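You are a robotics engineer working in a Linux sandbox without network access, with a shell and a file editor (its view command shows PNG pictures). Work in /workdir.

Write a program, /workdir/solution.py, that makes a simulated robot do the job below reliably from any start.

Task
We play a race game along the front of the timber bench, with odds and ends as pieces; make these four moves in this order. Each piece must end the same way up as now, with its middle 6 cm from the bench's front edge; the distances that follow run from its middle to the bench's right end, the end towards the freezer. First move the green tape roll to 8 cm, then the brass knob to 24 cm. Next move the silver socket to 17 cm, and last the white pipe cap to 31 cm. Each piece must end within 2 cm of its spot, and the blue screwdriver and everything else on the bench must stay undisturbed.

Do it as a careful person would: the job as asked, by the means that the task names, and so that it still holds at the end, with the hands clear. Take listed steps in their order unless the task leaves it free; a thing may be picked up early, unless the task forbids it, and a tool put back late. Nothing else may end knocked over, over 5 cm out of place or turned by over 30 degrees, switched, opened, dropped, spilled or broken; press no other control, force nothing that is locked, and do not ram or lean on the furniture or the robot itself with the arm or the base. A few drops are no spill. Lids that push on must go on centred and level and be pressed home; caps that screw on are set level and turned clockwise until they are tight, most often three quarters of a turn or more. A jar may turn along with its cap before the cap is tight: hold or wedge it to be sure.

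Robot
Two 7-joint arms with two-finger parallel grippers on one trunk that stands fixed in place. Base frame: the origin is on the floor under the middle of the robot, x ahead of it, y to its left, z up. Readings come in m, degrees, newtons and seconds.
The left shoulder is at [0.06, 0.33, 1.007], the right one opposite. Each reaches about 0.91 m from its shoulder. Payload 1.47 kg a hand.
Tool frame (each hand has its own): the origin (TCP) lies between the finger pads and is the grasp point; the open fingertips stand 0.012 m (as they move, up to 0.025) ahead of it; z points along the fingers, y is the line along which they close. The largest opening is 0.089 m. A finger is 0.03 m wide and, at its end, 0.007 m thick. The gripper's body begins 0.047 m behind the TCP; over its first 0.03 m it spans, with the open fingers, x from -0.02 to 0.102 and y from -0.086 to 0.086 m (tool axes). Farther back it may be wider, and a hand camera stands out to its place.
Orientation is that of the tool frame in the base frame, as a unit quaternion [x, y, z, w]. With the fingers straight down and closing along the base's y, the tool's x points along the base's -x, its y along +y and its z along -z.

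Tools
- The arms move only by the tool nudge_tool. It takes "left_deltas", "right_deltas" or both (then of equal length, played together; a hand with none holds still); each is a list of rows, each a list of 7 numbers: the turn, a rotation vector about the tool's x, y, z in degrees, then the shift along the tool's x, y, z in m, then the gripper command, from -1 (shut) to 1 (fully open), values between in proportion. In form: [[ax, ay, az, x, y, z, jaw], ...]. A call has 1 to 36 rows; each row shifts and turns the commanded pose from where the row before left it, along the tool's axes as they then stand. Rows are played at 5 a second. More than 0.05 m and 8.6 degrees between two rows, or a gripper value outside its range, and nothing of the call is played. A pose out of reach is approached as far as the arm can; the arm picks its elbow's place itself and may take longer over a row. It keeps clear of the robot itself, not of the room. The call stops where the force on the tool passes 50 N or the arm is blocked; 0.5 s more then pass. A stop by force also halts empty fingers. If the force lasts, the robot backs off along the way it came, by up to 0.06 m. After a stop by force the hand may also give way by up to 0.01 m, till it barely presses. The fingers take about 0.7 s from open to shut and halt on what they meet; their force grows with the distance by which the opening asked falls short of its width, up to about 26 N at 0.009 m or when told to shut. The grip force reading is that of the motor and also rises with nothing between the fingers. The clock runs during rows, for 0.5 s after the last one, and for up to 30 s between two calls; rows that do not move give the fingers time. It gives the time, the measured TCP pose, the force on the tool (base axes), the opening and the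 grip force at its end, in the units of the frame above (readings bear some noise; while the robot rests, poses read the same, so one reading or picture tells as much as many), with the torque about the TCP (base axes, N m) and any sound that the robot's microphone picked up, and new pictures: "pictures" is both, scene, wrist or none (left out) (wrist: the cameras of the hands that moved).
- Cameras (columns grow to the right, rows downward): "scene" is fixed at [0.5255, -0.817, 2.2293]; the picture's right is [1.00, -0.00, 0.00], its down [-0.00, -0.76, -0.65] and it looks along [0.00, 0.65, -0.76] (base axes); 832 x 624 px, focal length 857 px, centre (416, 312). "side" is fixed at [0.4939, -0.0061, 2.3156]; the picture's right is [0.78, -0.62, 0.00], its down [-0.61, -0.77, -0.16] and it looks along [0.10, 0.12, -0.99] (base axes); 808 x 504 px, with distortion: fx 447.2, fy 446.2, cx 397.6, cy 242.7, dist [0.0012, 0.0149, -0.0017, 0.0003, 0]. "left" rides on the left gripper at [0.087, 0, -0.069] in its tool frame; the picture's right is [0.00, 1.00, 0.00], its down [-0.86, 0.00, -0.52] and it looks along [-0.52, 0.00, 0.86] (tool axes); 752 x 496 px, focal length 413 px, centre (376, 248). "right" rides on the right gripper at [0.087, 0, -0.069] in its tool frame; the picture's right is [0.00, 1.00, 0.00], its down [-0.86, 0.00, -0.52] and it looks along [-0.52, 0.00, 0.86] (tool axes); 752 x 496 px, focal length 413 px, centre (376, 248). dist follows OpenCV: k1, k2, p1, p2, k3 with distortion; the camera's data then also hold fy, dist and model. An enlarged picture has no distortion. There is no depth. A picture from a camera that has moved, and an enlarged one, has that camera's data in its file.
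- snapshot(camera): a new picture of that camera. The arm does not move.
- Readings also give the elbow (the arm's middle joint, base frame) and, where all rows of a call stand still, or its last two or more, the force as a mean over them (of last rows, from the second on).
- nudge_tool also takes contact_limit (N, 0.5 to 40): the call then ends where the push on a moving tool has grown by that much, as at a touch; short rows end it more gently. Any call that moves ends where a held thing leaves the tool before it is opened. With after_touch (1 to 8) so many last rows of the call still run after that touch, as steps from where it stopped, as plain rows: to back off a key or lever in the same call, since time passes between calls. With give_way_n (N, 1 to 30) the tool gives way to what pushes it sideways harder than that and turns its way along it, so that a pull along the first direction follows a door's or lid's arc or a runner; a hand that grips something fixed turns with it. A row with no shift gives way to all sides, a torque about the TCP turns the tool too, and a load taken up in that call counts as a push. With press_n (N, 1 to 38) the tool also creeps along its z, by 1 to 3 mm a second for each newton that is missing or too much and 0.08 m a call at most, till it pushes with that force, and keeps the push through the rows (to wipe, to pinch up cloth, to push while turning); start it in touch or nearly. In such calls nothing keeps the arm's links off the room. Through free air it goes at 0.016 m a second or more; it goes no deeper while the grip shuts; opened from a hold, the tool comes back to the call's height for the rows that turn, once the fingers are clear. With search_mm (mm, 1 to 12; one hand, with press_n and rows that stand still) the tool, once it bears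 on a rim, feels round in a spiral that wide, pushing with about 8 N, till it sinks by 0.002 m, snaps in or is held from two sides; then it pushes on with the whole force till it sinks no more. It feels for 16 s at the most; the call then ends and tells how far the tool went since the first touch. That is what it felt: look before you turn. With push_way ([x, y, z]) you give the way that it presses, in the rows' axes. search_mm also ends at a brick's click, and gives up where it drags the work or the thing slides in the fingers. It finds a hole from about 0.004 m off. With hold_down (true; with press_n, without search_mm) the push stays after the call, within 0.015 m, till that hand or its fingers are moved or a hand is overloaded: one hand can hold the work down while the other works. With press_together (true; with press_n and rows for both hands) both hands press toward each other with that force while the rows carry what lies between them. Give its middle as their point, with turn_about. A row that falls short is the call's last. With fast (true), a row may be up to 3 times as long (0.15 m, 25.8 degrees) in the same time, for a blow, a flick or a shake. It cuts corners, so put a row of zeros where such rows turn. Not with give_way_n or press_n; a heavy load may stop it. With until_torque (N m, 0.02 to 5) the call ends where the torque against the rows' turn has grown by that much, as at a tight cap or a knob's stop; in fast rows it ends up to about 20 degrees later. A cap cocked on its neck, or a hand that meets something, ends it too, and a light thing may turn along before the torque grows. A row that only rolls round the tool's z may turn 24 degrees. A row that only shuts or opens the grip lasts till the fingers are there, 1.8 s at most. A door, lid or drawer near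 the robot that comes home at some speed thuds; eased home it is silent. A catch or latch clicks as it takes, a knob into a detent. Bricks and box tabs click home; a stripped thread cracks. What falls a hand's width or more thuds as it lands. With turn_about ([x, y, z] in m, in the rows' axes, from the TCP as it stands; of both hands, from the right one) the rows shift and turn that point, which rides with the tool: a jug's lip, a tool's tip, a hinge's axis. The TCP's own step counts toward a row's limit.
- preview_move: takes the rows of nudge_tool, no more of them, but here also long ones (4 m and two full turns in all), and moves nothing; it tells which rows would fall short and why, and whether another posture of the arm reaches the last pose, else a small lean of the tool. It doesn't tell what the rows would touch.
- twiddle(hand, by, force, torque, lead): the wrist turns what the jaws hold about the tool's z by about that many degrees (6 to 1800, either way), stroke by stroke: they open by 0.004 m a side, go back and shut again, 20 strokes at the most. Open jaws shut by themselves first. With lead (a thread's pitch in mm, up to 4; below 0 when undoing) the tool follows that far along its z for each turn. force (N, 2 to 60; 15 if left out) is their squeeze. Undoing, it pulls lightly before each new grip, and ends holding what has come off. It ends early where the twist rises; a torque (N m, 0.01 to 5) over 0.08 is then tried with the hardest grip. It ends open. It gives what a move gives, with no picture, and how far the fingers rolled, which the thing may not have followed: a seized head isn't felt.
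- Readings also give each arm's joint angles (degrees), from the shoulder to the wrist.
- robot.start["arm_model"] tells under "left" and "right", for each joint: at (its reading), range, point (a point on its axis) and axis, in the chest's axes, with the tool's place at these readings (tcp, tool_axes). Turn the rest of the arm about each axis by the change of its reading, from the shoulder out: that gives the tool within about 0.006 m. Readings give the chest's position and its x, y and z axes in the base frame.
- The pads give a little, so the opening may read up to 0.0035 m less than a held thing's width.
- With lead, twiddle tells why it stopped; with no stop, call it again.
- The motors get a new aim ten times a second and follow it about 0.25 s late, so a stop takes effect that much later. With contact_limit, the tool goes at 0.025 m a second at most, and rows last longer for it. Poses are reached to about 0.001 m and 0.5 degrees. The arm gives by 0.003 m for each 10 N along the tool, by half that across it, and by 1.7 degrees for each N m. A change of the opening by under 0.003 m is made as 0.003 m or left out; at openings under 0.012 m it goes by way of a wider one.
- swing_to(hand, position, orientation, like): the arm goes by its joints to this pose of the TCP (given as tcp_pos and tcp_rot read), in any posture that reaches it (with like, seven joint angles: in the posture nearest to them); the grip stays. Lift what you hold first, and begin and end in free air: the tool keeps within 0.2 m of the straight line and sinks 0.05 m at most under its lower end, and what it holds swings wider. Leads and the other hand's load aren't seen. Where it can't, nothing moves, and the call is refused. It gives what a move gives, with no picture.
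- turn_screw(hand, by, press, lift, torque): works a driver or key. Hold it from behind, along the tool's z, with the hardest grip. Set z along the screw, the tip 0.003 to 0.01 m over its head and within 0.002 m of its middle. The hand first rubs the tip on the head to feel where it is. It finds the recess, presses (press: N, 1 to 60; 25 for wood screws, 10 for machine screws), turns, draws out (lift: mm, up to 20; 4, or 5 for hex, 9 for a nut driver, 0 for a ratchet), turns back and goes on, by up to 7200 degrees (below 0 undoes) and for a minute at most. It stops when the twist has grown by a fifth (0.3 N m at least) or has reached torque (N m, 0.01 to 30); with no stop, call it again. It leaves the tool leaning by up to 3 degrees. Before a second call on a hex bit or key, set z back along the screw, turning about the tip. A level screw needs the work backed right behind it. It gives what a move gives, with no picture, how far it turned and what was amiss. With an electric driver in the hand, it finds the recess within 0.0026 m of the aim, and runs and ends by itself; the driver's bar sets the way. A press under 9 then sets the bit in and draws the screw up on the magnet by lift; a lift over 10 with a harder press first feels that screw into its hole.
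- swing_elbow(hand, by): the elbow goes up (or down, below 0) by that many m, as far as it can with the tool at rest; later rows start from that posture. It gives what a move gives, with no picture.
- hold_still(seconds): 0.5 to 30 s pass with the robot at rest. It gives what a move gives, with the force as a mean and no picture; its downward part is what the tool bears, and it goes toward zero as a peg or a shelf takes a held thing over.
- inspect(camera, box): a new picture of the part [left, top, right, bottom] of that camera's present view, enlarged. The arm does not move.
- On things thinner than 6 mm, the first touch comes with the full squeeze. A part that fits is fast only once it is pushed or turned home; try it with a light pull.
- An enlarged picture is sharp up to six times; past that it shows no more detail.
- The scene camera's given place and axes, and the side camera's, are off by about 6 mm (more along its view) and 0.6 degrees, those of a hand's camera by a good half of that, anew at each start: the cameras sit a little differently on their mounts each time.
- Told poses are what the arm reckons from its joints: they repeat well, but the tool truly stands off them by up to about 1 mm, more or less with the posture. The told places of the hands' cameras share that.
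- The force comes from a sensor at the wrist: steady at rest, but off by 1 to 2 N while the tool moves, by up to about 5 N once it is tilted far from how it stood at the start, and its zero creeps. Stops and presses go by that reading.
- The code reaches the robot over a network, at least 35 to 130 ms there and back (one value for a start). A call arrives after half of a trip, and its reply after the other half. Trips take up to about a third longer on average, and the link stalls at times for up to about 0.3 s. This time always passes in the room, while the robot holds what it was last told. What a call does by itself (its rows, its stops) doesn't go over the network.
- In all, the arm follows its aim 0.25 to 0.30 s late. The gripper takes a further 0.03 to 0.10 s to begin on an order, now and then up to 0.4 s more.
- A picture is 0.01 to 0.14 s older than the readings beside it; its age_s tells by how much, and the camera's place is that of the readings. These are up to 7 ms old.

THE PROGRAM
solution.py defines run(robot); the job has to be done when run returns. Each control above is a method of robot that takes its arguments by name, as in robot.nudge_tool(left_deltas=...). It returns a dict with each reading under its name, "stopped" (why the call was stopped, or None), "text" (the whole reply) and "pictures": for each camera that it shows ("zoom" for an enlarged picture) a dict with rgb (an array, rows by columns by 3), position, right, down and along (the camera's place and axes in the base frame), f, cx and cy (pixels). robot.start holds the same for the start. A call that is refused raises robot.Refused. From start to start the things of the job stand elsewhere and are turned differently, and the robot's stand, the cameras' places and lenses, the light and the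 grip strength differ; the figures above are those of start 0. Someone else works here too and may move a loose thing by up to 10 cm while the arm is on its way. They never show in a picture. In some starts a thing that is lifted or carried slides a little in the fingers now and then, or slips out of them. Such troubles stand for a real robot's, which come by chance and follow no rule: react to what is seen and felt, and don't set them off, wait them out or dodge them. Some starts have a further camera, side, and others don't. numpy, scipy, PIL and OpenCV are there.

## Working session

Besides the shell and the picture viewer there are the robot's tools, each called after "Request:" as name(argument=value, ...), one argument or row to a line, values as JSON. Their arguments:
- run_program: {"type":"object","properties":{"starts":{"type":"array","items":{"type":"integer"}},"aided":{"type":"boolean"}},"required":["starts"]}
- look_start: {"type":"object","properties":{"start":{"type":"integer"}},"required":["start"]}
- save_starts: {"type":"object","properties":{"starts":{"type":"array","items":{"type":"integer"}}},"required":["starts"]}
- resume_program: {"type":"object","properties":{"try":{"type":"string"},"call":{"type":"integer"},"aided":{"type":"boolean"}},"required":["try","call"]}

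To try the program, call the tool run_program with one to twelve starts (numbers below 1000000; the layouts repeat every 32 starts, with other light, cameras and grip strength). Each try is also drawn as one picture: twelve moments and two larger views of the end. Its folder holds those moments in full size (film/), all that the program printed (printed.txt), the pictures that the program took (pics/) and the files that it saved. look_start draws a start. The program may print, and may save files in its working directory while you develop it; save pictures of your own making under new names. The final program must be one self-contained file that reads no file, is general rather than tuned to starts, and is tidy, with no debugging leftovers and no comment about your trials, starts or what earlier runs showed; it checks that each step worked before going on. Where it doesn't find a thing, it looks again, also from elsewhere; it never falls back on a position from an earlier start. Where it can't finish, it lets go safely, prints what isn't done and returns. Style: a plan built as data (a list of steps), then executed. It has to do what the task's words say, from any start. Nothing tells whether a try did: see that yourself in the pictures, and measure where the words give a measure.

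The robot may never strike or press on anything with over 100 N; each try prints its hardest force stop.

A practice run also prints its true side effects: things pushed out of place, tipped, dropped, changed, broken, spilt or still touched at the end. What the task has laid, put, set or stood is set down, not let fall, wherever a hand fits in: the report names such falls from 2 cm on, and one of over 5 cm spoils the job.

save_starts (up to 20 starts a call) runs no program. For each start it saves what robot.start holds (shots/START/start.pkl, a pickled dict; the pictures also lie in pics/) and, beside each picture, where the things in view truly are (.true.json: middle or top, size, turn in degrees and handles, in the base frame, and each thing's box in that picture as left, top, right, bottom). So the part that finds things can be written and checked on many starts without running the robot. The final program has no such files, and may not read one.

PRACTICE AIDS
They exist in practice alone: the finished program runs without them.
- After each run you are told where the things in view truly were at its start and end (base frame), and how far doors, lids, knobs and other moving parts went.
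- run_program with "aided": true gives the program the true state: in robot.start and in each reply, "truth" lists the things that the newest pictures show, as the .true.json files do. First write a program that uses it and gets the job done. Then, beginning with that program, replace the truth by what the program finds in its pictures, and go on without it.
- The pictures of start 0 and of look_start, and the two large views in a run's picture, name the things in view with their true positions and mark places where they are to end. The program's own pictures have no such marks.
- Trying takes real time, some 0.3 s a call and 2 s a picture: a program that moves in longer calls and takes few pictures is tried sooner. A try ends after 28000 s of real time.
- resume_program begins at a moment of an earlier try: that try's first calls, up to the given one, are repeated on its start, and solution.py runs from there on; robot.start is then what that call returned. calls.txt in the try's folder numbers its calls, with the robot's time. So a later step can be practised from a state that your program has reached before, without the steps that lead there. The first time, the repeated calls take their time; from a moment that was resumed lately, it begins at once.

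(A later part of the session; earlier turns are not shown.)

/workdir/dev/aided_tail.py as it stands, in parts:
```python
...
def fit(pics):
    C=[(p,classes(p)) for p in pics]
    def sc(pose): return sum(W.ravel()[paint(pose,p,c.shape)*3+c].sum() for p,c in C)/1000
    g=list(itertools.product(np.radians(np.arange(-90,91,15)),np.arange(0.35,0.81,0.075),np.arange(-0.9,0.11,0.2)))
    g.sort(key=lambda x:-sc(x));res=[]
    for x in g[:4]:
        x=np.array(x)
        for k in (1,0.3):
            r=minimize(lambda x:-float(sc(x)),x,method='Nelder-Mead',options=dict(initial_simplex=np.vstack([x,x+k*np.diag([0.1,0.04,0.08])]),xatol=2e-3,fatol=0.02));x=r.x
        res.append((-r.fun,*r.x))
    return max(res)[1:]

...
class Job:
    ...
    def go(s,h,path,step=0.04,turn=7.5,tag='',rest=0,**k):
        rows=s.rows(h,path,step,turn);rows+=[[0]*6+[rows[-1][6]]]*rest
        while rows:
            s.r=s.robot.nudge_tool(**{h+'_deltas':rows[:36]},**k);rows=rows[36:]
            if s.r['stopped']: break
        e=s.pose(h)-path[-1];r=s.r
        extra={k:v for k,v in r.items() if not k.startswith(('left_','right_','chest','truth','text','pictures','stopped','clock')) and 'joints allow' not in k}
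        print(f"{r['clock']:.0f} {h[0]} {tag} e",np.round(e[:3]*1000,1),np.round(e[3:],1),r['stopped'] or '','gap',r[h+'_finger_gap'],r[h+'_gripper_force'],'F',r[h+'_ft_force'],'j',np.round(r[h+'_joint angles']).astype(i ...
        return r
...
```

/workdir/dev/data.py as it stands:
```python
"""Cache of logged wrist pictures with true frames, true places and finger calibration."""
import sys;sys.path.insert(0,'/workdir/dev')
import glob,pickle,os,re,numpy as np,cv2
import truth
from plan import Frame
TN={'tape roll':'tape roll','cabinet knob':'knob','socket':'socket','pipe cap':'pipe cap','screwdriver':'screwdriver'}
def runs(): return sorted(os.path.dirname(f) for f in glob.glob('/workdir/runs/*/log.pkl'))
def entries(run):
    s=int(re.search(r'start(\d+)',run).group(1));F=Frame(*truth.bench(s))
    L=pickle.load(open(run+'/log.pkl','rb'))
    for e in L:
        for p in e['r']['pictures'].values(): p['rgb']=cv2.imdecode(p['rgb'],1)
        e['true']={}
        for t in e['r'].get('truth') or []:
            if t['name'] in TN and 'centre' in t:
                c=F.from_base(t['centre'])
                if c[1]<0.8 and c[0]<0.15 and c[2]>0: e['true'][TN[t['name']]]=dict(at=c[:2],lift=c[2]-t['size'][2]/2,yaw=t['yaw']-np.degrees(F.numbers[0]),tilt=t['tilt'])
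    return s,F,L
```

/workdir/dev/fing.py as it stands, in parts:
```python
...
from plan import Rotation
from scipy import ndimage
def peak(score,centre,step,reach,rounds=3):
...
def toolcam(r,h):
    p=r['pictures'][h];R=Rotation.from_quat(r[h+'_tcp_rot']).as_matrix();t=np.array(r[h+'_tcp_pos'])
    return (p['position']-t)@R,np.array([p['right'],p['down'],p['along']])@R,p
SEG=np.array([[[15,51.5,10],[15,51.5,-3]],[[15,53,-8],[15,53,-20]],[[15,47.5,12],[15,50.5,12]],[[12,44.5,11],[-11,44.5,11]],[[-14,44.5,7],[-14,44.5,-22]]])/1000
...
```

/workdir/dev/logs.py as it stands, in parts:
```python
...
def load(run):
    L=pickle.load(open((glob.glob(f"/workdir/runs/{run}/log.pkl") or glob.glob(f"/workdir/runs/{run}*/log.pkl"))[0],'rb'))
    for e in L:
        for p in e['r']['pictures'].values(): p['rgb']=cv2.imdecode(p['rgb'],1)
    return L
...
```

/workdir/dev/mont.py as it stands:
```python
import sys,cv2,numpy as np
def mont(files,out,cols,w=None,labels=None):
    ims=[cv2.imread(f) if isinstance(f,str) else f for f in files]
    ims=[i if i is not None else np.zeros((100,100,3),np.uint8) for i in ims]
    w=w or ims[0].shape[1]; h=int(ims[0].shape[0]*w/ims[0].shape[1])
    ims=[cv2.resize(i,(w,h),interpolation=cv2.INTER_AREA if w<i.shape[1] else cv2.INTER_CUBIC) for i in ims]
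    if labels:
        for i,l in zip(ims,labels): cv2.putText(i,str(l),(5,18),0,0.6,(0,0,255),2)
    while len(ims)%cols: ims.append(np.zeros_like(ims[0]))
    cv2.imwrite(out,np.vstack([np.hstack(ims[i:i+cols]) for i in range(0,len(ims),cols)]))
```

View /workdir/viz/k.png

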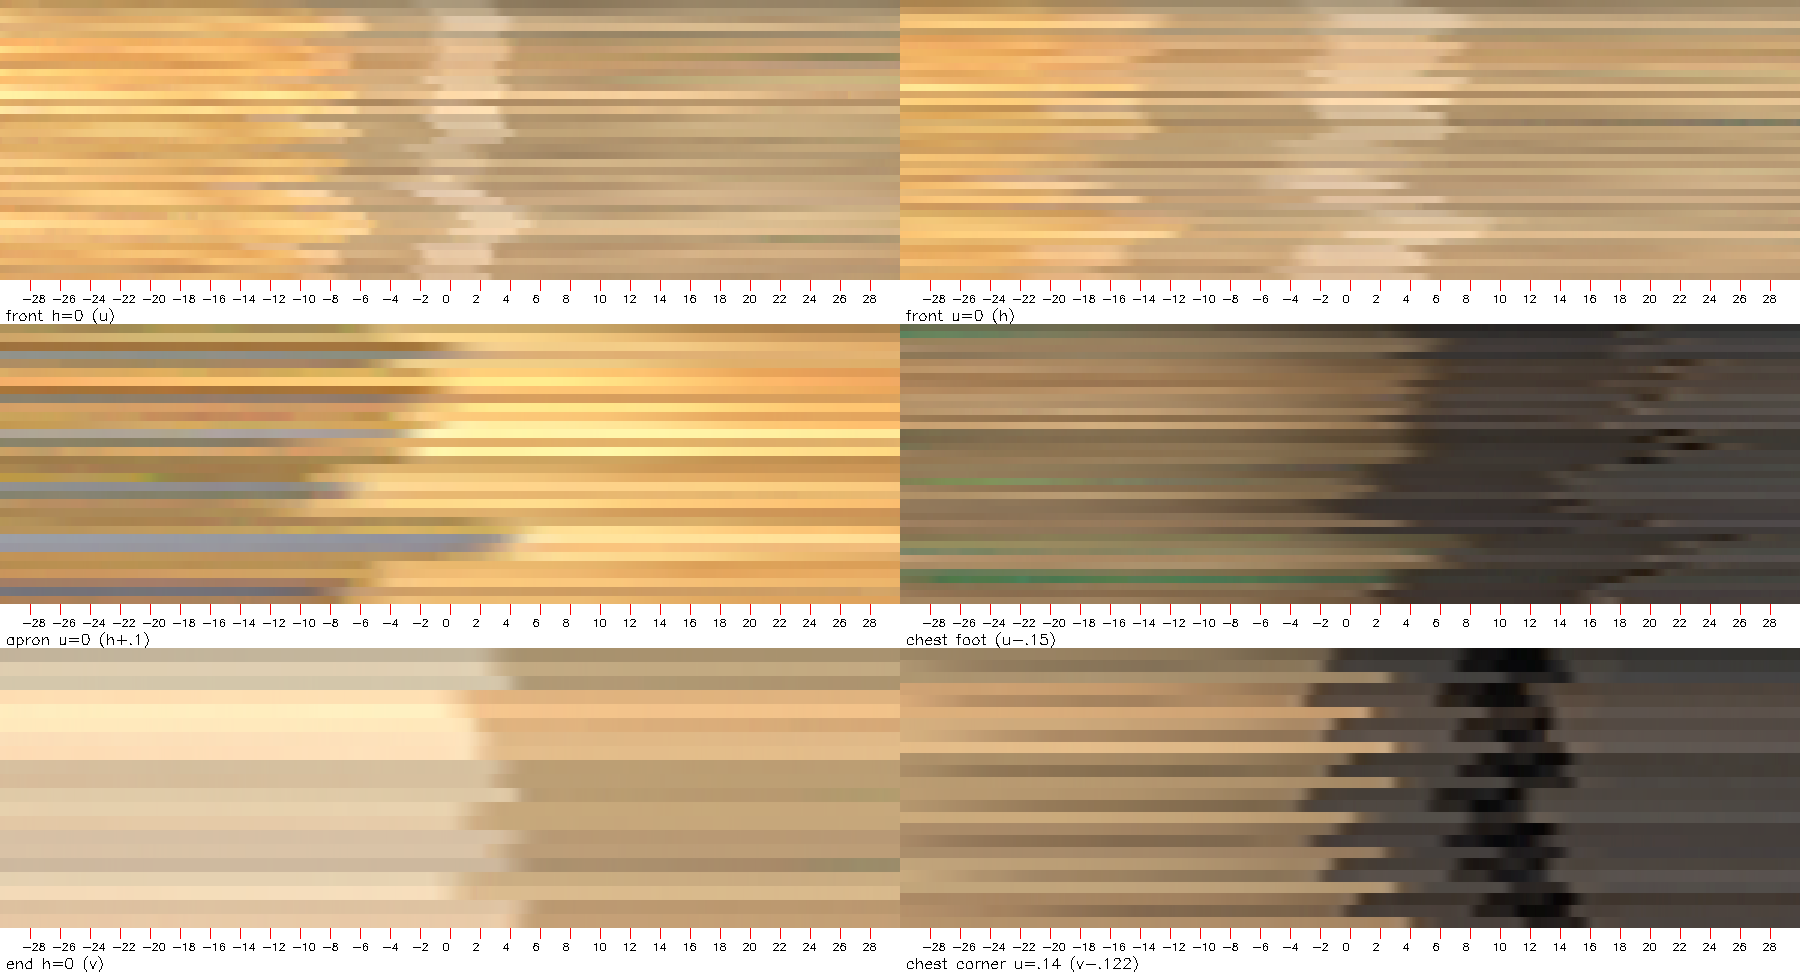

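```bash
cd /workdir; mkdir -p src; cat > src/a_model.py <<'E'
"""Moves four pieces along the front of the timber bench to their spots.

Places are in the bench's frame: u into the bench from its front edge, v to the left from its
right end, h up from its top. A hand's pose is (u, v, h, lean, yaw): the fingers lean into the
bench by `lean` degrees from straight down, and are turned by `yaw` degrees about the vertical.
"""
import itertools
from dataclasses import dataclass

import cv2
import numpy as np
from scipy import ndimage
from scipy.spatial.transform import Rotation

# ------------------------------------------------------------------ the furniture and the things

BENCH_HEIGHT = 1.07
# Boxes are ((u from, to), (v from, to), (h from, to)).
SLAB = ((0.0, 0.56), (0.0, 1.6), (-0.103, 0.0))
SHELF = ((0.0, 0.56), (0.0, 1.6), (-0.69, -0.595))
CHEST = ((0.138, 0.45), (0.122, 0.778), (0.0, 0.45))
CHEST_FOOT = 0.154
HANDLES = [((0.119, 0.14), (0.145, 0.755), (h - 0.007, h + 0.007))
           for h in (0.103, 0.193, 0.273, 0.333, 0.391)]
# What lies to the left of the chest is no part of the game and is kept clear of as a whole.
CLUTTER = [((0.02, 0.04), (0.79, 1.0), (0.0, 0.02)), ((0.08, 0.2), (0.83, 1.0), (0.0, 0.11))]


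def patch(colour, weight, radius, height, start=0, end=180):
    """An arc round a piece's axis that shows a colour, in mm and degrees from the camera's side."""
    return [(colour, weight, radius / 1000, height / 1000, start, end)]


def rim(colour, weight, radius, height, start, end):
    """An arc of a piece's outline: the colour lies just within it and not just beyond it."""
    return (patch(colour, weight, radius - 1.2, height, start, end)
            + patch(colour, -weight, radius + 1.2, height, start, end))


@dataclass(frozen=True)
class Piece:
    radius: float
    height: float
    grip_top: float  # the fingers find straight sides up to this height
    looks: list


PIECES = {
    "green tape roll": Piece(0.040, 0.019, 0.019, (
        rim("green", 2, 39.7, 0, 0, 90) + rim("green", 2, 39.7, 19, 90, 180)
        + patch("green", 1, 32, 19))),
    "brass knob": Piece(0.016, 0.027, 0.009, (
        rim("brass", 2, 15.8, 3, 0, 90) + rim("brass", 1, 15.8, 8.5, 90, 120)
        + rim("brass", 1, 10, 27, 90, 180) + patch("brass", 1, 11, 12, 0, 90))),
    "silver socket": Piece(0.017, 0.030, 0.028, (
        patch("groove", 4, 17, 7.2, 0, 75) + patch("groove", -2, 17, 11, 0, 70)
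        + patch("groove", -1, 17, 3.5, 0, 70) + patch("grey", 2, 6, 30)
        + patch("grey", 1, 14, 30) + patch("grey", -1, 17, 26.5, 0, 80)
        + patch("grey", -1, 20, 0, 0, 80))),
    "white pipe cap": Piece(0.016, 0.022, 0.022, (
        rim("white", 2, 15.7, 2, 0, 90) + rim("white", 1, 15.7, 12, 85, 95)
        + rim("white", 2, 15.7, 22, 90, 180) + patch("white", 2, 15.7, 12, 0, 70)
        + patch("groove", -2, 15.7, 8, 0, 70))),
}
SCREWDRIVER = "blue screwdriver"
HANDLE_PROFILE = ((-0.092, 0.013), (-0.08, 0.0152), (-0.06, 0.0155), (-0.04, 0.0155),
                  (-0.018, 0.011), (-0.007, 0.012))  # (place along the tool, radius)
SCREWDRIVER_AXIS_HEIGHT = 0.0145


class Frame:
    """The bench's frame: its corner lies at (u, v) of the base frame turned by yaw."""

    def __init__(self, yaw, u, v):
        self.numbers = np.array([yaw, u, v])
        self.axes = Rotation.from_euler("z", yaw).as_matrix()
        self.origin = self.axes @ [u, v, BENCH_HEIGHT]

    def to_base(self, points):
        return np.asarray(points) @ self.axes.T + self.origin

    def from_base(self, points):
        return (np.asarray(points) - self.origin) @ self.axes


# ------------------------------------------------------------------ the hand

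FULL_GAP = 0.089
PAD_WIDTH = 0.030


def tip_length(gap):
    """How far the fingertips stand ahead of the TCP; they swing on links as they shut."""
    return np.sqrt(0.055 ** 2 - (gap / 2 - 0.009) ** 2) - 0.030


def finger_boxes(gap):
    """The pads, their backs and their links, in the tool frame."""
    side, tip = gap / 2, tip_length(gap)
    one = [((-0.015, 0.015), (side, side + 0.0075), (tip - 0.041, tip)),
           ((-0.010, 0.010), (side + 0.007, side + 0.014), (tip - 0.045, tip - 0.014)),
           ((-0.013, 0.013), (side, side + 0.028), (tip - 0.060, tip - 0.046)),
           ((-0.010, 0.010), (side + 0.020, 0.066 + 0.45 * side), (-0.10, tip - 0.062))]
    return one + [(x, (-y[1], -y[0]), z) for x, y, z in one]


def corners(box):
    return np.array(list(itertools.product(*box)), float)
E
cat > src/b_see.py <<'E'


# ------------------------------------------------------------------ seeing

def ramp(values, low, high):
    return np.clip((values - low) / (high - low), 0, 1)


def grid(*axes):
    return np.stack(np.meshgrid(*axes, indexing="ij"), -1).reshape(-1, len(axes))


def best_fit(score, start, step, reach, rounds=3):
    """The best point and its score: a grid of `reach` steps round `start`, then finer grids."""
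    best, step = np.array(start, float), np.array(step, float)
    for _ in range(rounds + 1):
        tried = best + grid(*[np.arange(-n, n + 1) for n in reach]) * step
        scores = np.concatenate([score(part) for part in np.array_split(tried, len(tried) // 3000 + 1)])
        best, step, reach = tried[scores.argmax()], step / 2.5, np.minimum(reach, 2)
    return best, scores.max()


class Camera:
    """A pinhole camera; its axes are the picture's right, its down and its view."""

    def __init__(self, picture, position, axes):
        self.picture, self.position, self.axes = picture, position, axes

    @classmethod
    def as_told(cls, picture):
        axes = np.array([picture["right"], picture["down"], picture["along"]])
        return cls(picture, np.array(picture["position"]), axes)

    def within(self, origin, axes):
        """The same camera, given in a frame that has this origin and these axes."""
        return Camera(self.picture, (self.position - origin) @ axes, self.axes @ axes)

    def pixels(self, points):
        seen = (points - self.position) @ self.axes.T
        centre = [self.picture["cx"] - 0.5, self.picture["cy"] - 0.5]
        return seen[..., :2] / np.maximum(seen[..., 2:], 1e-3) * self.picture["f"] + centre

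    def paint(self, canvas, points, value, scale=1):
        outline = (np.clip(self.pixels(points), -8000, 8000) + 0.5) * scale - 0.5
        cv2.fillConvexPoly(canvas, cv2.convexHull((outline * 8).astype(np.int32)), value, shift=3)


def read(image, pixels):
    """An image's values at these pixels; NaN outside it."""
    flat = pixels.reshape(-1, pixels.shape[-2], 2).astype(np.float32)
    values = cv2.remap(image, flat, None, cv2.INTER_LINEAR, borderValue=(np.nan,) * 4)
    return values.reshape(pixels.shape[:-1] + image.shape[2:])


def tones(picture, blur=1.0):
    """Log colours, so that exposure and colour cast drop out of every difference."""
    return cv2.GaussianBlur(np.log(picture["rgb"].astype(np.float32) + 10), (0, 0), blur)


def tool_pose(readings, hand):
    return (np.array(readings[hand + "_tcp_pos"]),
            Rotation.from_quat(readings[hand + "_tcp_rot"]).as_matrix())


# Straight stretches of an open finger's outline, in mm of the tool frame, and which way is out.
FINGER_OUTLINE = [((15, 52, 10), (15, 52, -3), (0, 1, 0)), ((15, 53, -8), (15, 53, -20), (0, 1, 0)),
                  ((15, 47.5, 11.4), (15, 50.5, 11.4), (0, 0, 1)),
                  ((12, 44.5, 11.6), (-11, 44.5, 11.6), (0, 0, 1)),
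                  ((-14.6, 44.5, 7), (-14.6, 44.5, -22), (-1, 0, 0))]


def fit_mount(told, pictures):
    """Where a hand's camera truly sits on the tool, from the open fingers' outline in its pictures."""
    starts, ends, outs = np.array(FINGER_OUTLINE).transpose(1, 0, 2) / 1000
    points = np.linspace(starts, ends, 10, axis=1)
    points, outs = np.vstack([points, points * [1, -1, 1]]), np.vstack([outs, outs * [1, -1, 1]])
    line = told.pixels(points)
    normals = (line[:, -1] - line[:, 0])[:, ::-1] * [1, -1]
    facing = ((told.pixels(points[:, 0] + outs) - line[:, 0]) * normals).sum(1)
    normals = (normals * (np.sign(facing) / np.linalg.norm(normals, axis=1))[:, None]).repeat(10, 0)
    points = points.reshape(-1, 3)
    shift = np.zeros(3)
    for blur, step, reach in ((2.5, 0.001, (8, 8, 15)), (1.0, 0.0004, (3, 3, 4))):
        light = np.max([tones(picture, blur).mean(2) for picture in pictures], 0)

        def contrast(shifts):
            line = told.pixels(points - (shifts @ told.axes)[:, None])
            across = read(light, line + 1.5 * blur * normals) - read(light, line - 1.5 * blur * normals)
            return np.nan_to_num(np.tanh(across / 0.6)).mean(1)

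        shift, quality = best_fit(contrast, shift, [step] * 3, reach, rounds=2)
    return Camera(told.picture, told.position + shift @ told.axes, told.axes), quality


def guess_bench(pictures):
    """The bench's frame to a few cm: where its shape best covers the wood, dark and light parts."""
    boxes = [(1, SHELF), (1, SLAB), (2, CHEST)] + [(3, handle) for handle in HANDLES]
    points = np.array([corners(box) for _, box in boxes])
    # Rows: background, timber, chest, handle. Columns: the picture shows wood, dark, light.
    agreement = np.array([[0, 0, 0], [1, -0.5, -1.5], [-2, 1, -0.7], [-2, -1, 2]])
    shown = []
    for picture in pictures:
        red, green, blue = cv2.resize(tones(picture, 2), None, fx=0.25, fy=0.25).transpose(2, 0, 1)
        warm, light = red - blue, (red + green + blue) / 3
        warm, light = warm - np.percentile(warm, 20), light - np.percentile(light, 90)
        wood = (warm > 0.35) & (np.abs(red - 2 * green + blue) < 0.6) & (light > -1.4)
        shown.append((Camera.as_told(picture), np.where(wood, 0, np.where(light < -0.85, 1, 2))))

    def cover(numbers):
        placed, total = Frame(*numbers).to_base(points), 0
        for camera, kinds in shown:
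            canvas = np.zeros(kinds.shape, np.uint8)
            for (label, _), box in zip(boxes, placed):
                camera.paint(canvas, box, label, 0.25)
            total += agreement[canvas, kinds].sum()
        return total

    rough = grid(np.radians(np.arange(-90, 91, 15)), np.arange(0.35, 0.81, 0.075), np.arange(-0.9, 0.11, 0.2))
    fits = []
    for numbers in sorted(rough, key=cover, reverse=True)[:4]:
        for size in (1, 0.3):
            simplex = np.vstack([numbers, numbers + size * np.diag([0.1, 0.04, 0.08])])
            numbers = minimize(lambda x: -cover(x), numbers, method="Nelder-Mead",
                               options={"initial_simplex": simplex, "xatol": 2e-3, "fatol": 20}).x
        fits.append(numbers)
    return Frame(*max(fits, key=cover))


class View:
    """A picture from a hand's camera, with the camera's true place and the fingers masked out."""

    def __init__(self, picture, readings, hand, mount):
        origin, axes = tool_pose(readings, hand)
        self.camera = Camera(picture, origin + axes @ mount.position, mount.axes @ axes.T)
        self.tones = tones(picture)
        fingers = np.zeros(self.tones.shape[:2], np.uint8)
        for box in finger_boxes(readings[hand + "_finger_gap"]):
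            mount.paint(fingers, corners(box), 1)
        self.tones[cv2.dilate(fingers, np.ones((9, 9), np.uint8)) > 0] = np.nan

    def edges(self):
        """How plainly each pixel lies on an edge, with the doubled angle of the way across it."""
        down, right = np.gradient(self.tones, axis=(0, 1))
        field = np.dstack([(right ** 2 - down ** 2).sum(2), 2 * (right * down).sum(2)])
        strength = np.linalg.norm(field, axis=2, keepdims=True)
        return field / (strength + 0.05 ** 2)

    def colours(self, camera):
        """How plainly each pixel shows each colour, judged against the bench's top."""
        red, green, blue = self.tones.transpose(2, 0, 1)
        shades = np.dstack([red - green, green - blue, (red + green + blue) / 3])
        top = read(shades, camera.pixels(grid(np.arange(0.01, 0.13, 0.005), np.arange(0.01, 0.8, 0.005), [0])))
        reddish, yellowish, light = (shades - np.nanmedian(top, 0)).transpose(2, 0, 1)
        filled = np.nan_to_num(light)
        thin_dark = cv2.morphologyEx(filled, cv2.MORPH_BLACKHAT, np.ones((17, 17), np.uint8)) + 0 * light
        blueness = ramp(-yellowish, 0.55, 0.75)
        grey = ramp(-yellowish, 0.1, 0.25) * (1 - blueness)
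        return {"green": ramp(-reddish, 0.25, 0.65), "blue": blueness, "grey": grey,
                "brass": ramp(yellowish, 0.1, 0.35) * (1 - ramp(-reddish, 0.15, 0.3)),
                "white": grey * ramp(light, -0.5, -0.1), "groove": ramp(thin_dark, 0.2, 0.7)}


# Straight edges of the furniture that run along the bench, and those that fix its right end.
EDGES_ALONG = [((0.003, 0.02, 0), (0.003, 0.8, 0)), ((0, 0.02, -0.003), (0, 0.8, -0.003)),
               ((0, 0.02, -0.017), (0, 0.8, -0.017)), ((0, 0.1, -0.103), (0, 0.8, -0.103)),
               ((CHEST_FOOT, 0.13, 0), (CHEST_FOOT, 0.77, 0))]
EDGES_ACROSS = [((0.01, 0.003, 0), (0.3, 0.003, 0)), ((0, 0, -0.005), (0, 0, -0.1)),
                ((CHEST_FOOT, 0.122, 0.003), (CHEST_FOOT, 0.122, 0.09)),
                ((CHEST_FOOT, 0.778, 0.003), (CHEST_FOOT, 0.778, 0.09))]


def fit_bench(frame, views):
    """The bench's frame from its edges, and how well its front and its end were seen (0 to 1)."""
    fields = [(view.camera.within(frame.origin, frame.axes), view.edges()) for view in views]
    pivot = np.array([0, np.mean([camera.position[1] for camera, _ in fields]), 0])

    def moved(points, changes):
        turns = Rotation.from_euler("z", changes[:, :1]).as_matrix()
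        return (points - pivot) @ turns.transpose(0, 2, 1) + pivot + (changes[:, None, [1, 2, 0]] * [1, 1, 0])

    def match(edges, changes):
        total, count = 0, 0
        for (start, end), (camera, field) in itertools.product(edges, fields):
            line = camera.pixels(moved(np.linspace(start, end, 60), changes))
            way = np.gradient(line, axis=1)
            angle = 2 * np.arctan2(way[..., 1], way[..., 0])
            found = read(field, line)
            agreement = -found[..., 0] * np.cos(angle) - found[..., 1] * np.sin(angle)
            total, count = total + np.nansum(agreement, 1), count + np.isfinite(agreement).sum(1)
        return total / (count + 30)

    change, _ = best_fit(lambda c: match(EDGES_ALONG, c), np.zeros(3), (0.005, 0.0012, 0), (10, 35, 0), rounds=1)
    change, end = best_fit(lambda c: match(EDGES_ACROSS, c), change, (0, 0, 0.001), (0, 0, 150))
    change, front = best_fit(lambda c: match(EDGES_ALONG, c), change, (0.002, 0.0006, 0), (3, 3, 0))
    yaw = frame.numbers[0] + change[0]
    corner = frame.to_base(moved(np.zeros((1, 3)), change[None])[0, 0])
    return Frame(yaw, *(corner @ Rotation.from_euler("z", yaw).as_matrix())[:2]), front, end


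def weigh(colours, terms):
    """The match (1 at best) of terms (colour, weight, pixels), and the share of them that is in view."""
    total, best, shown = 0, 0, []
    for colour, weight, pixels in terms:
        values = read(colours[colour], pixels)
        count = np.isfinite(values).sum(-1)
        total = total + weight * np.nansum(values, -1) / np.maximum(count, 1)
        best += max(weight, 0)
        shown.append(count / pixels.shape[-2])
    return total / best, np.mean(shown, 0)


def piece_match(piece, camera, colours, places, lift=0.0):
    toward = np.arctan2(*(camera.position[:2] - places).T[::-1])[:, None]
    terms = []
    for colour, weight, radius, height, start, end in piece.looks:
        half = np.radians(start + (end - start) * (np.arange(7) + 0.5) / 7)
        angles = toward + np.r_[-half, half]
        points = np.stack([places[:, :1] + radius * np.cos(angles), places[:, 1:] + radius * np.sin(angles),
                           np.full(angles.shape, height) + lift], -1)
        terms.append((colour, weight, camera.pixels(points)))
    return weigh(colours, terms)


def find_piece(piece, camera, colours):
    """The place on the bench's front strip that looks most like the piece, and how much."""
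    def score(places):
        match, shown = piece_match(piece, camera, colours, places)
        return match * ramp(shown, 0.4, 0.8)

    start, _ = best_fit(score, (0.066, camera.position[1]), (0.002, 0.002), (33, 140), rounds=0)
    return best_fit(score, start, (0.001, 0.001), (3, 3), rounds=2)
E
sed -i 's/^from scipy import ndimage$/from scipy import ndimage\nfrom scipy.optimize import minimize/' src/a_model.py
cat > dev/lib.py <<'E'
import sys,glob,types,warnings
sys.path.insert(0,'/workdir/dev')
def source(): return ''.join(open(f).read() for f in sorted(glob.glob('/workdir/src/[a-z]_*.py')))
open('/tmp/sol.py','w').write(source());sys.path.insert(0,'/tmp')
from sol import *
import data,pickle,time
np.set_printoptions(suppress=True,precision=4,linewidth=200)
NAME={'tape roll':'green tape roll','knob':'brass knob','socket':'silver socket','pipe cap':'white pipe cap','screwdriver':SCREWDRIVER}
def mounts(L):
    M={}
    for h in ('left','right'):
        r=L[0]['r'];told=Camera.as_told(r['pictures'][h]).within(*tool_pose(r,h))
        E=[e for e in L if e['hand']==h and e['r'][h+'_finger_gap']>0.088]
        M[h],q=fit_mount(told,[e['r']['pictures'][h] for e in [L[0]]+E[:1]]);M[h].q=q;M[h].shift=(M[h].position-told.position)@told.axes.T
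    return M
def view(e,M): h=e['hand'];return View(e['r']['pictures'][h],e['r'],h,M[h])
E
cat > dev/t_bench.py <<'E'
from lib import *
for run in data.runs():
    if '008' in run: continue
    s,F,L=data.entries(run);t=time.time();M=mounts(L);t1=time.time()
    G=guess_bench([L[0]['r']['pictures'][k] for k in ('scene','left','right')]);t2=time.time()
    V=[view(e,M) for e in L if e['tag'] in ('first','survey')]
    def err(G): return np.r_[np.degrees(G.numbers[0]-F.numbers[0]),(F.from_base(G.to_base([[0.06,0.08,0],[0.06,0.7,0]]))-[[0.06,0.08,0],[0.06,0.7,0]])[:,:2].ravel()[:3]*1000].round(1)
    G1,a,b=fit_bench(G,V[:1]);t3=time.time();G2,c,d=fit_bench(G1,V[1:]);t4=time.time()
    print(s,[((m.shift*1000).round(1).tolist(),round(float(m.q),2)) for m in M.values()],err(G),err(G1),f'{a:.2f} {b:.2f}',err(G2),f'{c:.2f} {d:.2f}',np.diff([t,t1,t2,t3,t4]).round(1))
E
python3 dev/t_bench.py
```

```text
0 [([-0.2, 1.4, 3.2], 0.56), ([-1.1, -0.5, 2.8], 0.73)] [ 0.1  9.  -1.5  7.6] [ 0.2 -0.3 -0.2 -2.9] 0.57 0.49 [-0.2 -0.2 -0.5  2. ] 0.64 0.50 [0.2 0.8 0.1 0.2]
1 [([-3.4, -2.2, -2.1], 0.53), ([-1.0, -2.6, 9.0], 0.74)] [-0.  12.2 12.7 12.7] [-0.1 -0.5 -1.7  0.7] 0.58 0.49 [-0.1  0.2 -3.1  0.8] 0.65 0.47 [0.2 0.7 0.1 0.2]
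19 [([-2.2, 0.2, -3.6], 0.67), ([-0.1, 0.9, 3.3], 0.74)] [ 0.1 19.2  5.7 17.7] [ 0.   0.4 -0.3  0.1] 0.59 0.52 [ 0.2  1.  -2.3 -0.9] 0.64 0.43 [0.2 0.7 0.1 0.2]
2 [([2.2, -0.2, -1.2], 0.66), ([-0.8, -3.3, -2.8], 0.61)] [  0.9  -2.3   8.4 -12.3] [ 0.1  0.9 -0.5 -0.1] 0.62 0.55 [-0.1  0.  -0.3  0.9] 0.64 0.56 [0.2 0.8 0.1 0.3]
3 [([-1.5, -1.0, 2.4], 0.74), ([0.8, 3.7, 3.3], 0.73)] [  0.  -11.2   7.9 -11.5] [-0.2 -2.5 -1.2 -0.8] 0.55 0.52 [-0.2 -1.7 -0.1  0.1] 0.61 0.39 [0.2 1.1 0.1 0.3]
31 [([-0.8, 1.2, -1.8], 0.68), ([-1.3, -3.3, -2.0], 0.79)] [  0.5  16.6 -77.7  10.9] [ 0.5  0.   1.  -5.8] 0.45 0.48 [ 0.1 -0.8  0.4 -2.2] 0.61 0.36 [0.3 1.  0.1 0.2]
4 [([2.1, -0.2, 3.8], 0.67), ([-4.2, 2.3, -2.9], 0.66)] [ -0.    5.3 -17.1   5.5] [  0.9  -1.7  -0.3 -11. ] 0.53 0.51 [-0.3 -3.   2.8  0.4] 0.47 0.45 [0.2 0.8 0.1 0.2]
5 [([-0.0, 3.1, -1.4], 0.63), ([0.5, -2.9, -3.6], 0.7)] [-0.7  3.4  6.7 11.3] [-0.4  1.7 -1.3  6.4] 0.58 0.59 [-0.   1.7 -1.8  1.7] 0.55 0.51 [0.2 0.9 0.1 0.2]
7 [([3.3, -5.2, -3.0], 0.61), ([-0.9, -2.8, -2.6], 0.86)] [ 0.6 13.9 15.3  7.4] [ 0.3 -0.1  0.5 -3.3] 0.58 0.47 [ 0.  -0.1  1.7 -0.3] 0.67 0.49 [0.2 0.8 0.1 0.2]
```

```bash
cd /workdir; cat > dev/t_piece.py <<'E'
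from lib import *
R=[];T=0;N=0
for run in data.runs():
    if len(sys.argv)>1 and not any(a in run for a in sys.argv[1:]): continue
    if '008' in run: continue
    s,F,L=data.entries(run);M=mounts(L);last={}
    for i,e in enumerate(L):
        for n,t in e['true'].items(): last[NAME[n]]=t
        if e['tag'] not in ('first','survey','near','hover','back','final','check') or (s==31 and i>12): continue
        v=view(e,M);cam=v.camera.within(F.origin,F.axes);t0=time.time();C=v.colours(cam)
        for n,p in PIECES.items():
            at,q=find_piece(p,cam,C);t=last.get(n)
            true=t['at'] if t else np.full(2,np.nan)
            m,sh=piece_match(p,cam,C,true[None]) if t else ([0],[0])
            R.append(dict(run=run,s=s,i=i,tag=e['tag'],n=n,at=at,q=q,err=at-true,shown=sh[0],m=m[0],cam=cam.position,rng=np.linalg.norm(np.r_[true,0]-cam.position),rng2=np.linalg.norm(np.r_[at,0]-cam.position)))
        T+=time.time()-t0;N+=1
pickle.dump(R,open('/tmp/R.pkl','wb'));print('time per picture',T/N)
for n in PIECES:
    A=[r for r in R if r['n']==n];e=np.array([np.linalg.norm(r['err']) for r in A]);q=np.array([r['q'] for r in A]);sh=np.array([r['shown'] for r in A]);rng=np.array([r['rng'] for r in A]);E=np.array([r['err'] for r in A])
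    good=e<0.012;vis=(sh>0.85)&(rng<0.33)
    print(n,'visible',vis.sum(),'missed',(vis&~good).sum(),'q true',np.percentile(q[vis&good],[0,5,25,50,100]).round(2),'q false',np.sort(q[~good])[-6:].round(2))
    for lo,hi in ((0,.17),(.17,.23),(.23,.28),(.28,.4)):
        k=good&(rng>lo)&(rng<=hi)&(q>0.45)
        if k.any(): print('   range',hi,k.sum(),'mean',(E[k].mean(0)*1000).round(1),'sd',(E[k].std(0)*1000).round(1),'max',(np.abs(E[k]).max(0)*1000).round(1))
    print('   low',[(A[j]['s'],A[j]['i'],A[j]['tag'],round(float(q[j]),2),int(e[j]*1000)) for j in np.where(vis)[0][np.argsort(np.where(good,q,-1)[vis])[:6]]])
    print('   false',[(A[j]['s'],A[j]['i'],A[j]['tag'],round(float(q[j]),2),A[j]['at'].round(3).tolist(),round(e[j],3)) for j in np.where(~good)[0][np.argsort(-q[~good])[:4]]])
E
python3 dev/t_piece.py 2>&1 | sed 's/np.float64//g'
```

```text
numpy/lib/_nanfunctions_impl.py:1216: RuntimeWarning: All-NaN slice encountered
  return fnb._ureduce(a, func=_nanmedian, keepdims=keepdims,
time per picture 0.59112487248012
green tape roll visible 61 missed 1 q true [0.45 0.7  0.85 0.9  0.99] q false [0.18 0.18 0.19 0.19 0.19 0.2 ]
   range 0.17 17 mean [-0.3  0.2] sd [1.3 0.6] max [2.4 1.2]
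   range 0.23 22 mean [0.  0.3] sd [1.1 0.7] max [2.2 1.6]
   range 0.28 12 mean [-0.3  0.3] sd [1.1 0.9] max [2.4 2.1]
   range 0.4 16 mean [ 0.1 -0.2] sd [1.5 1. ] max [4.4 1.9]
   low [(31, 10, 'back', 0.0, 80), (1, 22, 'back', 0.45, 0), (4, 36, 'back', 0.56, 0), (3, 22, 'back', 0.58, 1), (4, 10, 'back', 0.71, 1), (4, 6, 'hover', 0.71, 1)]
   false [(5, 28, 'back', 0.2, [0.083, 0.102], (0.033)), (4, 42, 'back', 0.19, [0.083, 0.109], (0.037)), (2, 28, 'back', 0.19, [0.077, 0.113], (0.038)), (4, 30, 'back', 0.19, [0.076, 0.117], (0.041))]
brass knob visible 90 missed 0 q true [0.57 0.69 0.85 0.92 0.99] q false [0.43 0.43 0.43 0.44 0.47 0.49]
   range 0.17 25 mean [-1.2 -0.2] sd [1.2 0.9] max [3.2 2.1]
   range 0.23 48 mean [-1.4 -0.3] sd [1.7 1.4] max [6.9 4.8]
   range 0.28 19 mean [-0.7  0. ] sd [1.2 1.4] max [2.8 3.5]
   range 0.4 2 mean [-0.9  0.5] sd [0.3 0.5] max [1.2 1. ]
   low [(4, 14, 'hover', 0.57, 4), (4, 18, 'back', 0.57, 4), (4, 42, 'back', 0.66, 3), (4, 36, 'back', 0.67, 3), (4, 20, 'hover', 0.68, 3), (2, 10, 'back', 0.69, 0)]
   false [(0, 51, 'hover', 0.49, [0.114, 0.895], (0.458)), (4, 37, 'near', 0.47, [0.113, 0.893], (0.655)), (2, 4, 'survey', 0.44, [0.116, 0.892], (0.708)), (4, 4, 'survey', 0.43, [0.114, 0.893], (0.472))]
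silver socket visible 89 missed 0 q true [0.77 0.85 0.91 0.94 1.  ] q false [0.47 0.48 0.49 0.5  0.5  0.51]
   range 0.17 8 mean [-0.1  0.1] sd [0.8 0.8] max [1.4 1.5]
   range 0.23 32 mean [0.4 0.5] sd [1.2 1. ] max [3.4 3. ]
   range 0.28 39 mean [-0.9 -0.2] sd [1.9 1.9] max [7.3 7.1]
   range 0.4 19 mean [-2.2 -2.6] sd [3. 3.] max [8.3 8.4]
   low [(5, 12, 'hover', 0.77, 3), (4, 14, 'hover', 0.82, 9), (4, 32, 'hover', 0.82, 0), (2, 28, 'back', 0.83, 3), (4, 36, 'back', 0.84, 2), (3, 28, 'back', 0.85, 2)]
   false [(7, 28, 'back', 0.51, [0.099, 0.219], (0.062)), (2, 24, 'hover', 0.5, [0.061, 0.635], (0.466)), (3, 23, 'near', 0.5, [0.075, 0.578], (0.407)), (19, 30, 'back', 0.49, [0.099, 0.215], (0.063))]
white pipe cap visible 60 missed 2 q true [0.63 0.84 0.95 0.99 1.  ] q false [0.51 0.57 0.59 0.62 0.65 0.72]
   range 0.17 13 mean [-1.2 -0. ] sd [1.  0.3] max [2.7 0.7]
   range 0.23 10 mean [-1.3 -0.4] sd [1.1 1.4] max [3.  3.2]
   range 0.28 29 mean [-1.3 -0.7] sd [1.5 1.3] max [5.  3.4]
   range 0.4 18 mean [-0.8 -0.1] sd [2.7 3.2] max [7.6 8.5]
   low [(4, 32, 'hover', 0.36, 119), (4, 14, 'hover', 0.5, 20), (2, 18, 'hover', 0.63, 1), (7, 12, 'hover', 0.82, 5), (7, 18, 'hover', 0.84, 3), (4, 38, 'hover', 0.84, 2)]
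   false [(4, 19, 'near', 0.72, [0.098, 0.65], (0.013)), (4, 11, 'near', 0.65, [0.097, 0.649], (0.014)), (4, 12, 'hover', 0.62, [0.095, 0.649], (0.015)), (19, 24, 'back', 0.59, [0.077, -0.008], (0.524))]
```

```bash
cd /workdir; cat > /tmp/k.py <<'E'
import sys;sys.path.insert(0,'dev')
from lib import *
from scipy.optimize import least_squares
R=pickle.load(open('/tmp/R.pkl','rb'));HH={'green tape roll':0.01,'brass knob':0.01,'silver socket':0.01,'white pipe cap':0.012}
BIAS={'brass knob':-0.001,'white pipe cap':-0.001}
for run in sorted({r['run'] for r in R}):
    s,F,L=data.entries(run);M=mounts(L)
    for h in M:
        A=[r for r in R if r['run']==run and L[r['i']]['hand']==h and r['q']>0.6 and np.linalg.norm(r['err'])<0.02 and r['rng']<0.33]
        if len(A)<8: continue
        for mode in ('tcp','cam'):
            D=[]
            for r in A:
                e=L[r['i']];c=view(e,M).camera.within(F.origin,F.axes) if 0 else None
                o,ax=tool_pose(e['r'],h);c=Camera(e['r']['pictures'][h],o+ax@M[h].position,M[h].axes@ax.T).within(F.origin,F.axes)
                ray=c.axes@(np.r_[r['at']-[BIAS.get(r['n'],0),0],HH[r['n']]]-c.position)
                if mode=='cam':
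                    c=Camera.as_told(e['r']['pictures'][h]).within(F.origin,F.axes);c.position=c.position+M[h].shift@c.axes
                D.append((c,ray,r['at']-r['err'],HH[r['n']]))
            piv=M[h].axes@(np.array([0,0,0.005])-M[h].position)
            def res(x):
                Q=Rotation.from_rotvec(x[:3]).as_matrix();out=[]
                for c,ray,true,hh in D:
                    o=c.position+(piv-Q@piv+x[3:]) @c.axes;d=(Q@ray)@c.axes;out.append((o+d*(hh-o[2])/d[2])[:2]-true)
                return np.array(out).ravel()*1000
            a=least_squares(lambda x:res(np.r_[x,0,0,0]),np.zeros(3),loss='soft_l1');b=least_squares(res,np.zeros(6),loss='soft_l1',x_scale=1e-3)
            print(s,h,mode,len(A),'rms0 %.2f'%res(np.zeros(6)).std(),'rot',np.degrees(a.x).round(2),'rms %.2f'%a.fun.std(),'| 6dof',np.degrees(b.x[:3]).round(2),(b.x[3:]*1000).round(1),'rms %.2f'%b.fun.std())
E
python3 /tmp/k.py
```

```text
0 left tcp 18 rms0 1.02 rot [ 0.33  0.07 -0.04] rms 0.76 | 6dof [ 0.36  0.31 -0.04] [-0.3  0.  -2.6] rms 0.48
0 left cam 18 rms0 0.98 rot [0.3  0.1  0.02] rms 0.59 | 6dof [0.26 0.36 0.03] [-0.4 -0.1 -1.9] rms 0.40
0 right tcp 50 rms0 0.66 rot [-0.2  -0.11  0.08] rms 0.58 | 6dof [-0.04 -0.11  0.08] [ 0.2  0.2 -0.8] rms 0.53
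0 right cam 50 rms0 0.56 rot [ 0.04 -0.35  0.13] rms 0.53 | 6dof [-0.1  -0.07  0.14] [-0.5 -0.2 -1. ] rms 0.44
1 left tcp 15 rms0 0.88 rot [ 0.06 -0.2  -0.2 ] rms 0.62 | 6dof [ 0.27  0.19 -0.15] [-0.6  0.4 -1.9] rms 0.44
1 left cam 15 rms0 1.00 rot [ 0.16 -0.24 -0.28] rms 0.67 | 6dof [ 0.37  0.33 -0.21] [-1.   0.4 -2.3] rms 0.41
1 right tcp 19 rms0 1.06 rot [-0.26  0.38 -0.3 ] rms 0.71 | 6dof [ 0.03  0.15 -0.34] [ 0.1  0.4 -2.1] rms 0.47
1 right cam 19 rms0 0.83 rot [ 0.13  0.24 -0.24] rms 0.55 | 6dof [ 0.26  0.15 -0.27] [-0.2  0.1 -1.5] rms 0.38
19 right tcp 33 rms0 0.48 rot [ 0.15  0.05 -0.09] rms 0.43 | 6dof [ 0.08  0.14 -0.09] [-0.3 -0.1 -0.2] rms 0.41
19 right cam 33 rms0 0.61 rot [ 0.05  0.13 -0.13] rms 0.55 | 6dof [ 0.01  0.03 -0.14] [ 0.1 -0.1 -1. ] rms 0.50
2 right tcp 25 rms0 0.58 rot [ 0.21 -0.32  0.09] rms 0.67 | 6dof [0.01 0.05 0.06] [-1.  -0.5 -0.9] rms 0.49
2 right cam 25 rms0 0.65 rot [ 0.02 -0.22 -0.06] rms 0.64 | 6dof [ 0.17 -0.01 -0.04] [-0.7  0.2 -1.4] rms 0.44
3 left tcp 8 rms0 1.05 rot [-0.03  0.   -0.35] rms 0.58 | 6dof [ 0.44  0.16 -0.3 ] [-0.   0.9 -0.9] rms 0.31
3 left cam 8 rms0 1.49 rot [-0.23 -0.17 -0.34] rms 0.41 | 6dof [ 0.06  0.04 -0.31] [-0.2  0.5 -1.1] rms 0.26
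3 right tcp 23 rms0 0.93 rot [-0.61  0.75 -0.25] rms 0.59 | 6dof [-0.25  0.4  -0.26] [ 0.8  0.7 -1. ] rms 0.38
3 right cam 23 rms0 1.03 rot [-0.7   0.78 -0.25] rms 0.70 | 6dof [-0.22  0.43 -0.31] [ 0.8  0.9 -1.6] rms 0.44
4 left tcp 12 rms0 1.06 rot [-0.26  0.2  -0.14] rms 0.86 | 6dof [ 0.52 -0.07 -0.16] [ 0.8  1.3 -0.7] rms 0.50
4 left cam 12 rms0 0.83 rot [-0.12  0.12 -0.1 ] rms 0.76 | 6dof [ 0.45 -0.   -0.11] [ 0.5  1.  -1.4] rms 0.50
4 right tcp 28 rms0 2.31 rot [-0.76  0.06  0.4 ] rms 0.97 | 6dof [-0.39 -0.16  0.37] [ 0.2  0.8 -1.8] rms 0.80
4 right cam 28 rms0 1.61 rot [-0.49  0.    0.31] rms 0.75 | 6dof [-0.32 -0.04  0.3 ] [-0.1  0.4 -0.7] rms 0.69
5 right tcp 23 rms0 0.84 rot [ 0.68 -0.11 -0.57] rms 0.65 | 6dof [ 0.09  0.27 -0.43] [-1.  -1.  -0.9] rms 0.38
5 right cam 23 rms0 1.00 rot [ 0.86 -0.14 -0.57] rms 0.66 | 6dof [ 0.46  0.27 -0.49] [-1.  -0.7 -0.6] rms 0.53
7 left tcp 31 rms0 1.12 rot [-0.36 -0.16 -0.07] rms 0.81 | 6dof [-0.   -0.36 -0.01] [ 0.4  0.4 -2.3] rms 0.53
7 left cam 31 rms0 1.01 rot [-0.31 -0.22 -0.05] rms 0.69 | 6dof [-0.   -0.28  0.  ] [ 0.   0.3 -1.9] rms 0.47
```

```bash
cd /workdir; python3 - <<'E'
s=open('src/b_see.py').read()
a=s.index('FINGER_OUTLINE = ');b=s.index('def fit_mount')
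s=s[:a]+'''FINGER_OUTLINE = [((15, 52.5, 10), (15, 52.5, -3), (0, 1, 0)),
                  ((15, 53.5, -8), (15, 53.5, -20), (0, 1, 0)),
                  ((15, 48, 11.4), (15, 51, 11.4), (0, 0, 1)),
                  ((12, 45, 11.6), (-11, 45, 11.6), (0, 0, 1)),
                  ((-14.6, 45, 7), (-14.6, 45, -22), (-1, 0, 0))]


'''+s[b:]
open('src/b_see.py','w').write(s)
E
cat > /tmp/k.py <<'E'
import sys;sys.path.insert(0,'dev')
from lib import *
ims=[]
for run in data.runs():
    if '008' in run: continue
    s,F,L=data.entries(run);M=mounts(L)
    e=[e for e in L if e['tag']=='survey'][-1];t=e['true'].get('screwdriver')
    if not t: continue
    v=view(e,M);cam=v.camera.within(F.origin,F.axes);d=np.array([np.cos(np.radians(t['yaw'])),np.sin(np.radians(t['yaw'])),0]);w=np.array([-d[1],d[0],0])
    c=np.r_[t['at'],0.0145];ray=c-cam.position;n=np.cross(d,ray);n/=np.linalg.norm(n);n*=np.sign(n[2])
    X=np.arange(-0.11,0.11,0.00025);Y=np.arange(0.025,-0.025,-0.00025)
    im=read(e['r']['pictures'][e['hand']]['rgb'][...,::-1].astype(np.float32),cam.pixels(c+X[None,:,None]*d+Y[:,None,None]*n));im=np.nan_to_num(im).astype(np.uint8)
    for k in range(-100,101,10): x=int((k+110)*4);cv2.line(im,(x,0),(x,12),(0,0,255));cv2.putText(im,str(k),(x-12,24),0,0.35,(0,0,255))
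    for k in (-15,-10,0,10,15): y=100-4*k;cv2.line(im,(0,y),(880,y),(0,255,255) if k else (0,255,0))
    ims.append(im)
from mont import mont
mont(ims[:8],'viz/k.png',2)
E
python3 /tmp/k.py
```

```text
(no output)
```

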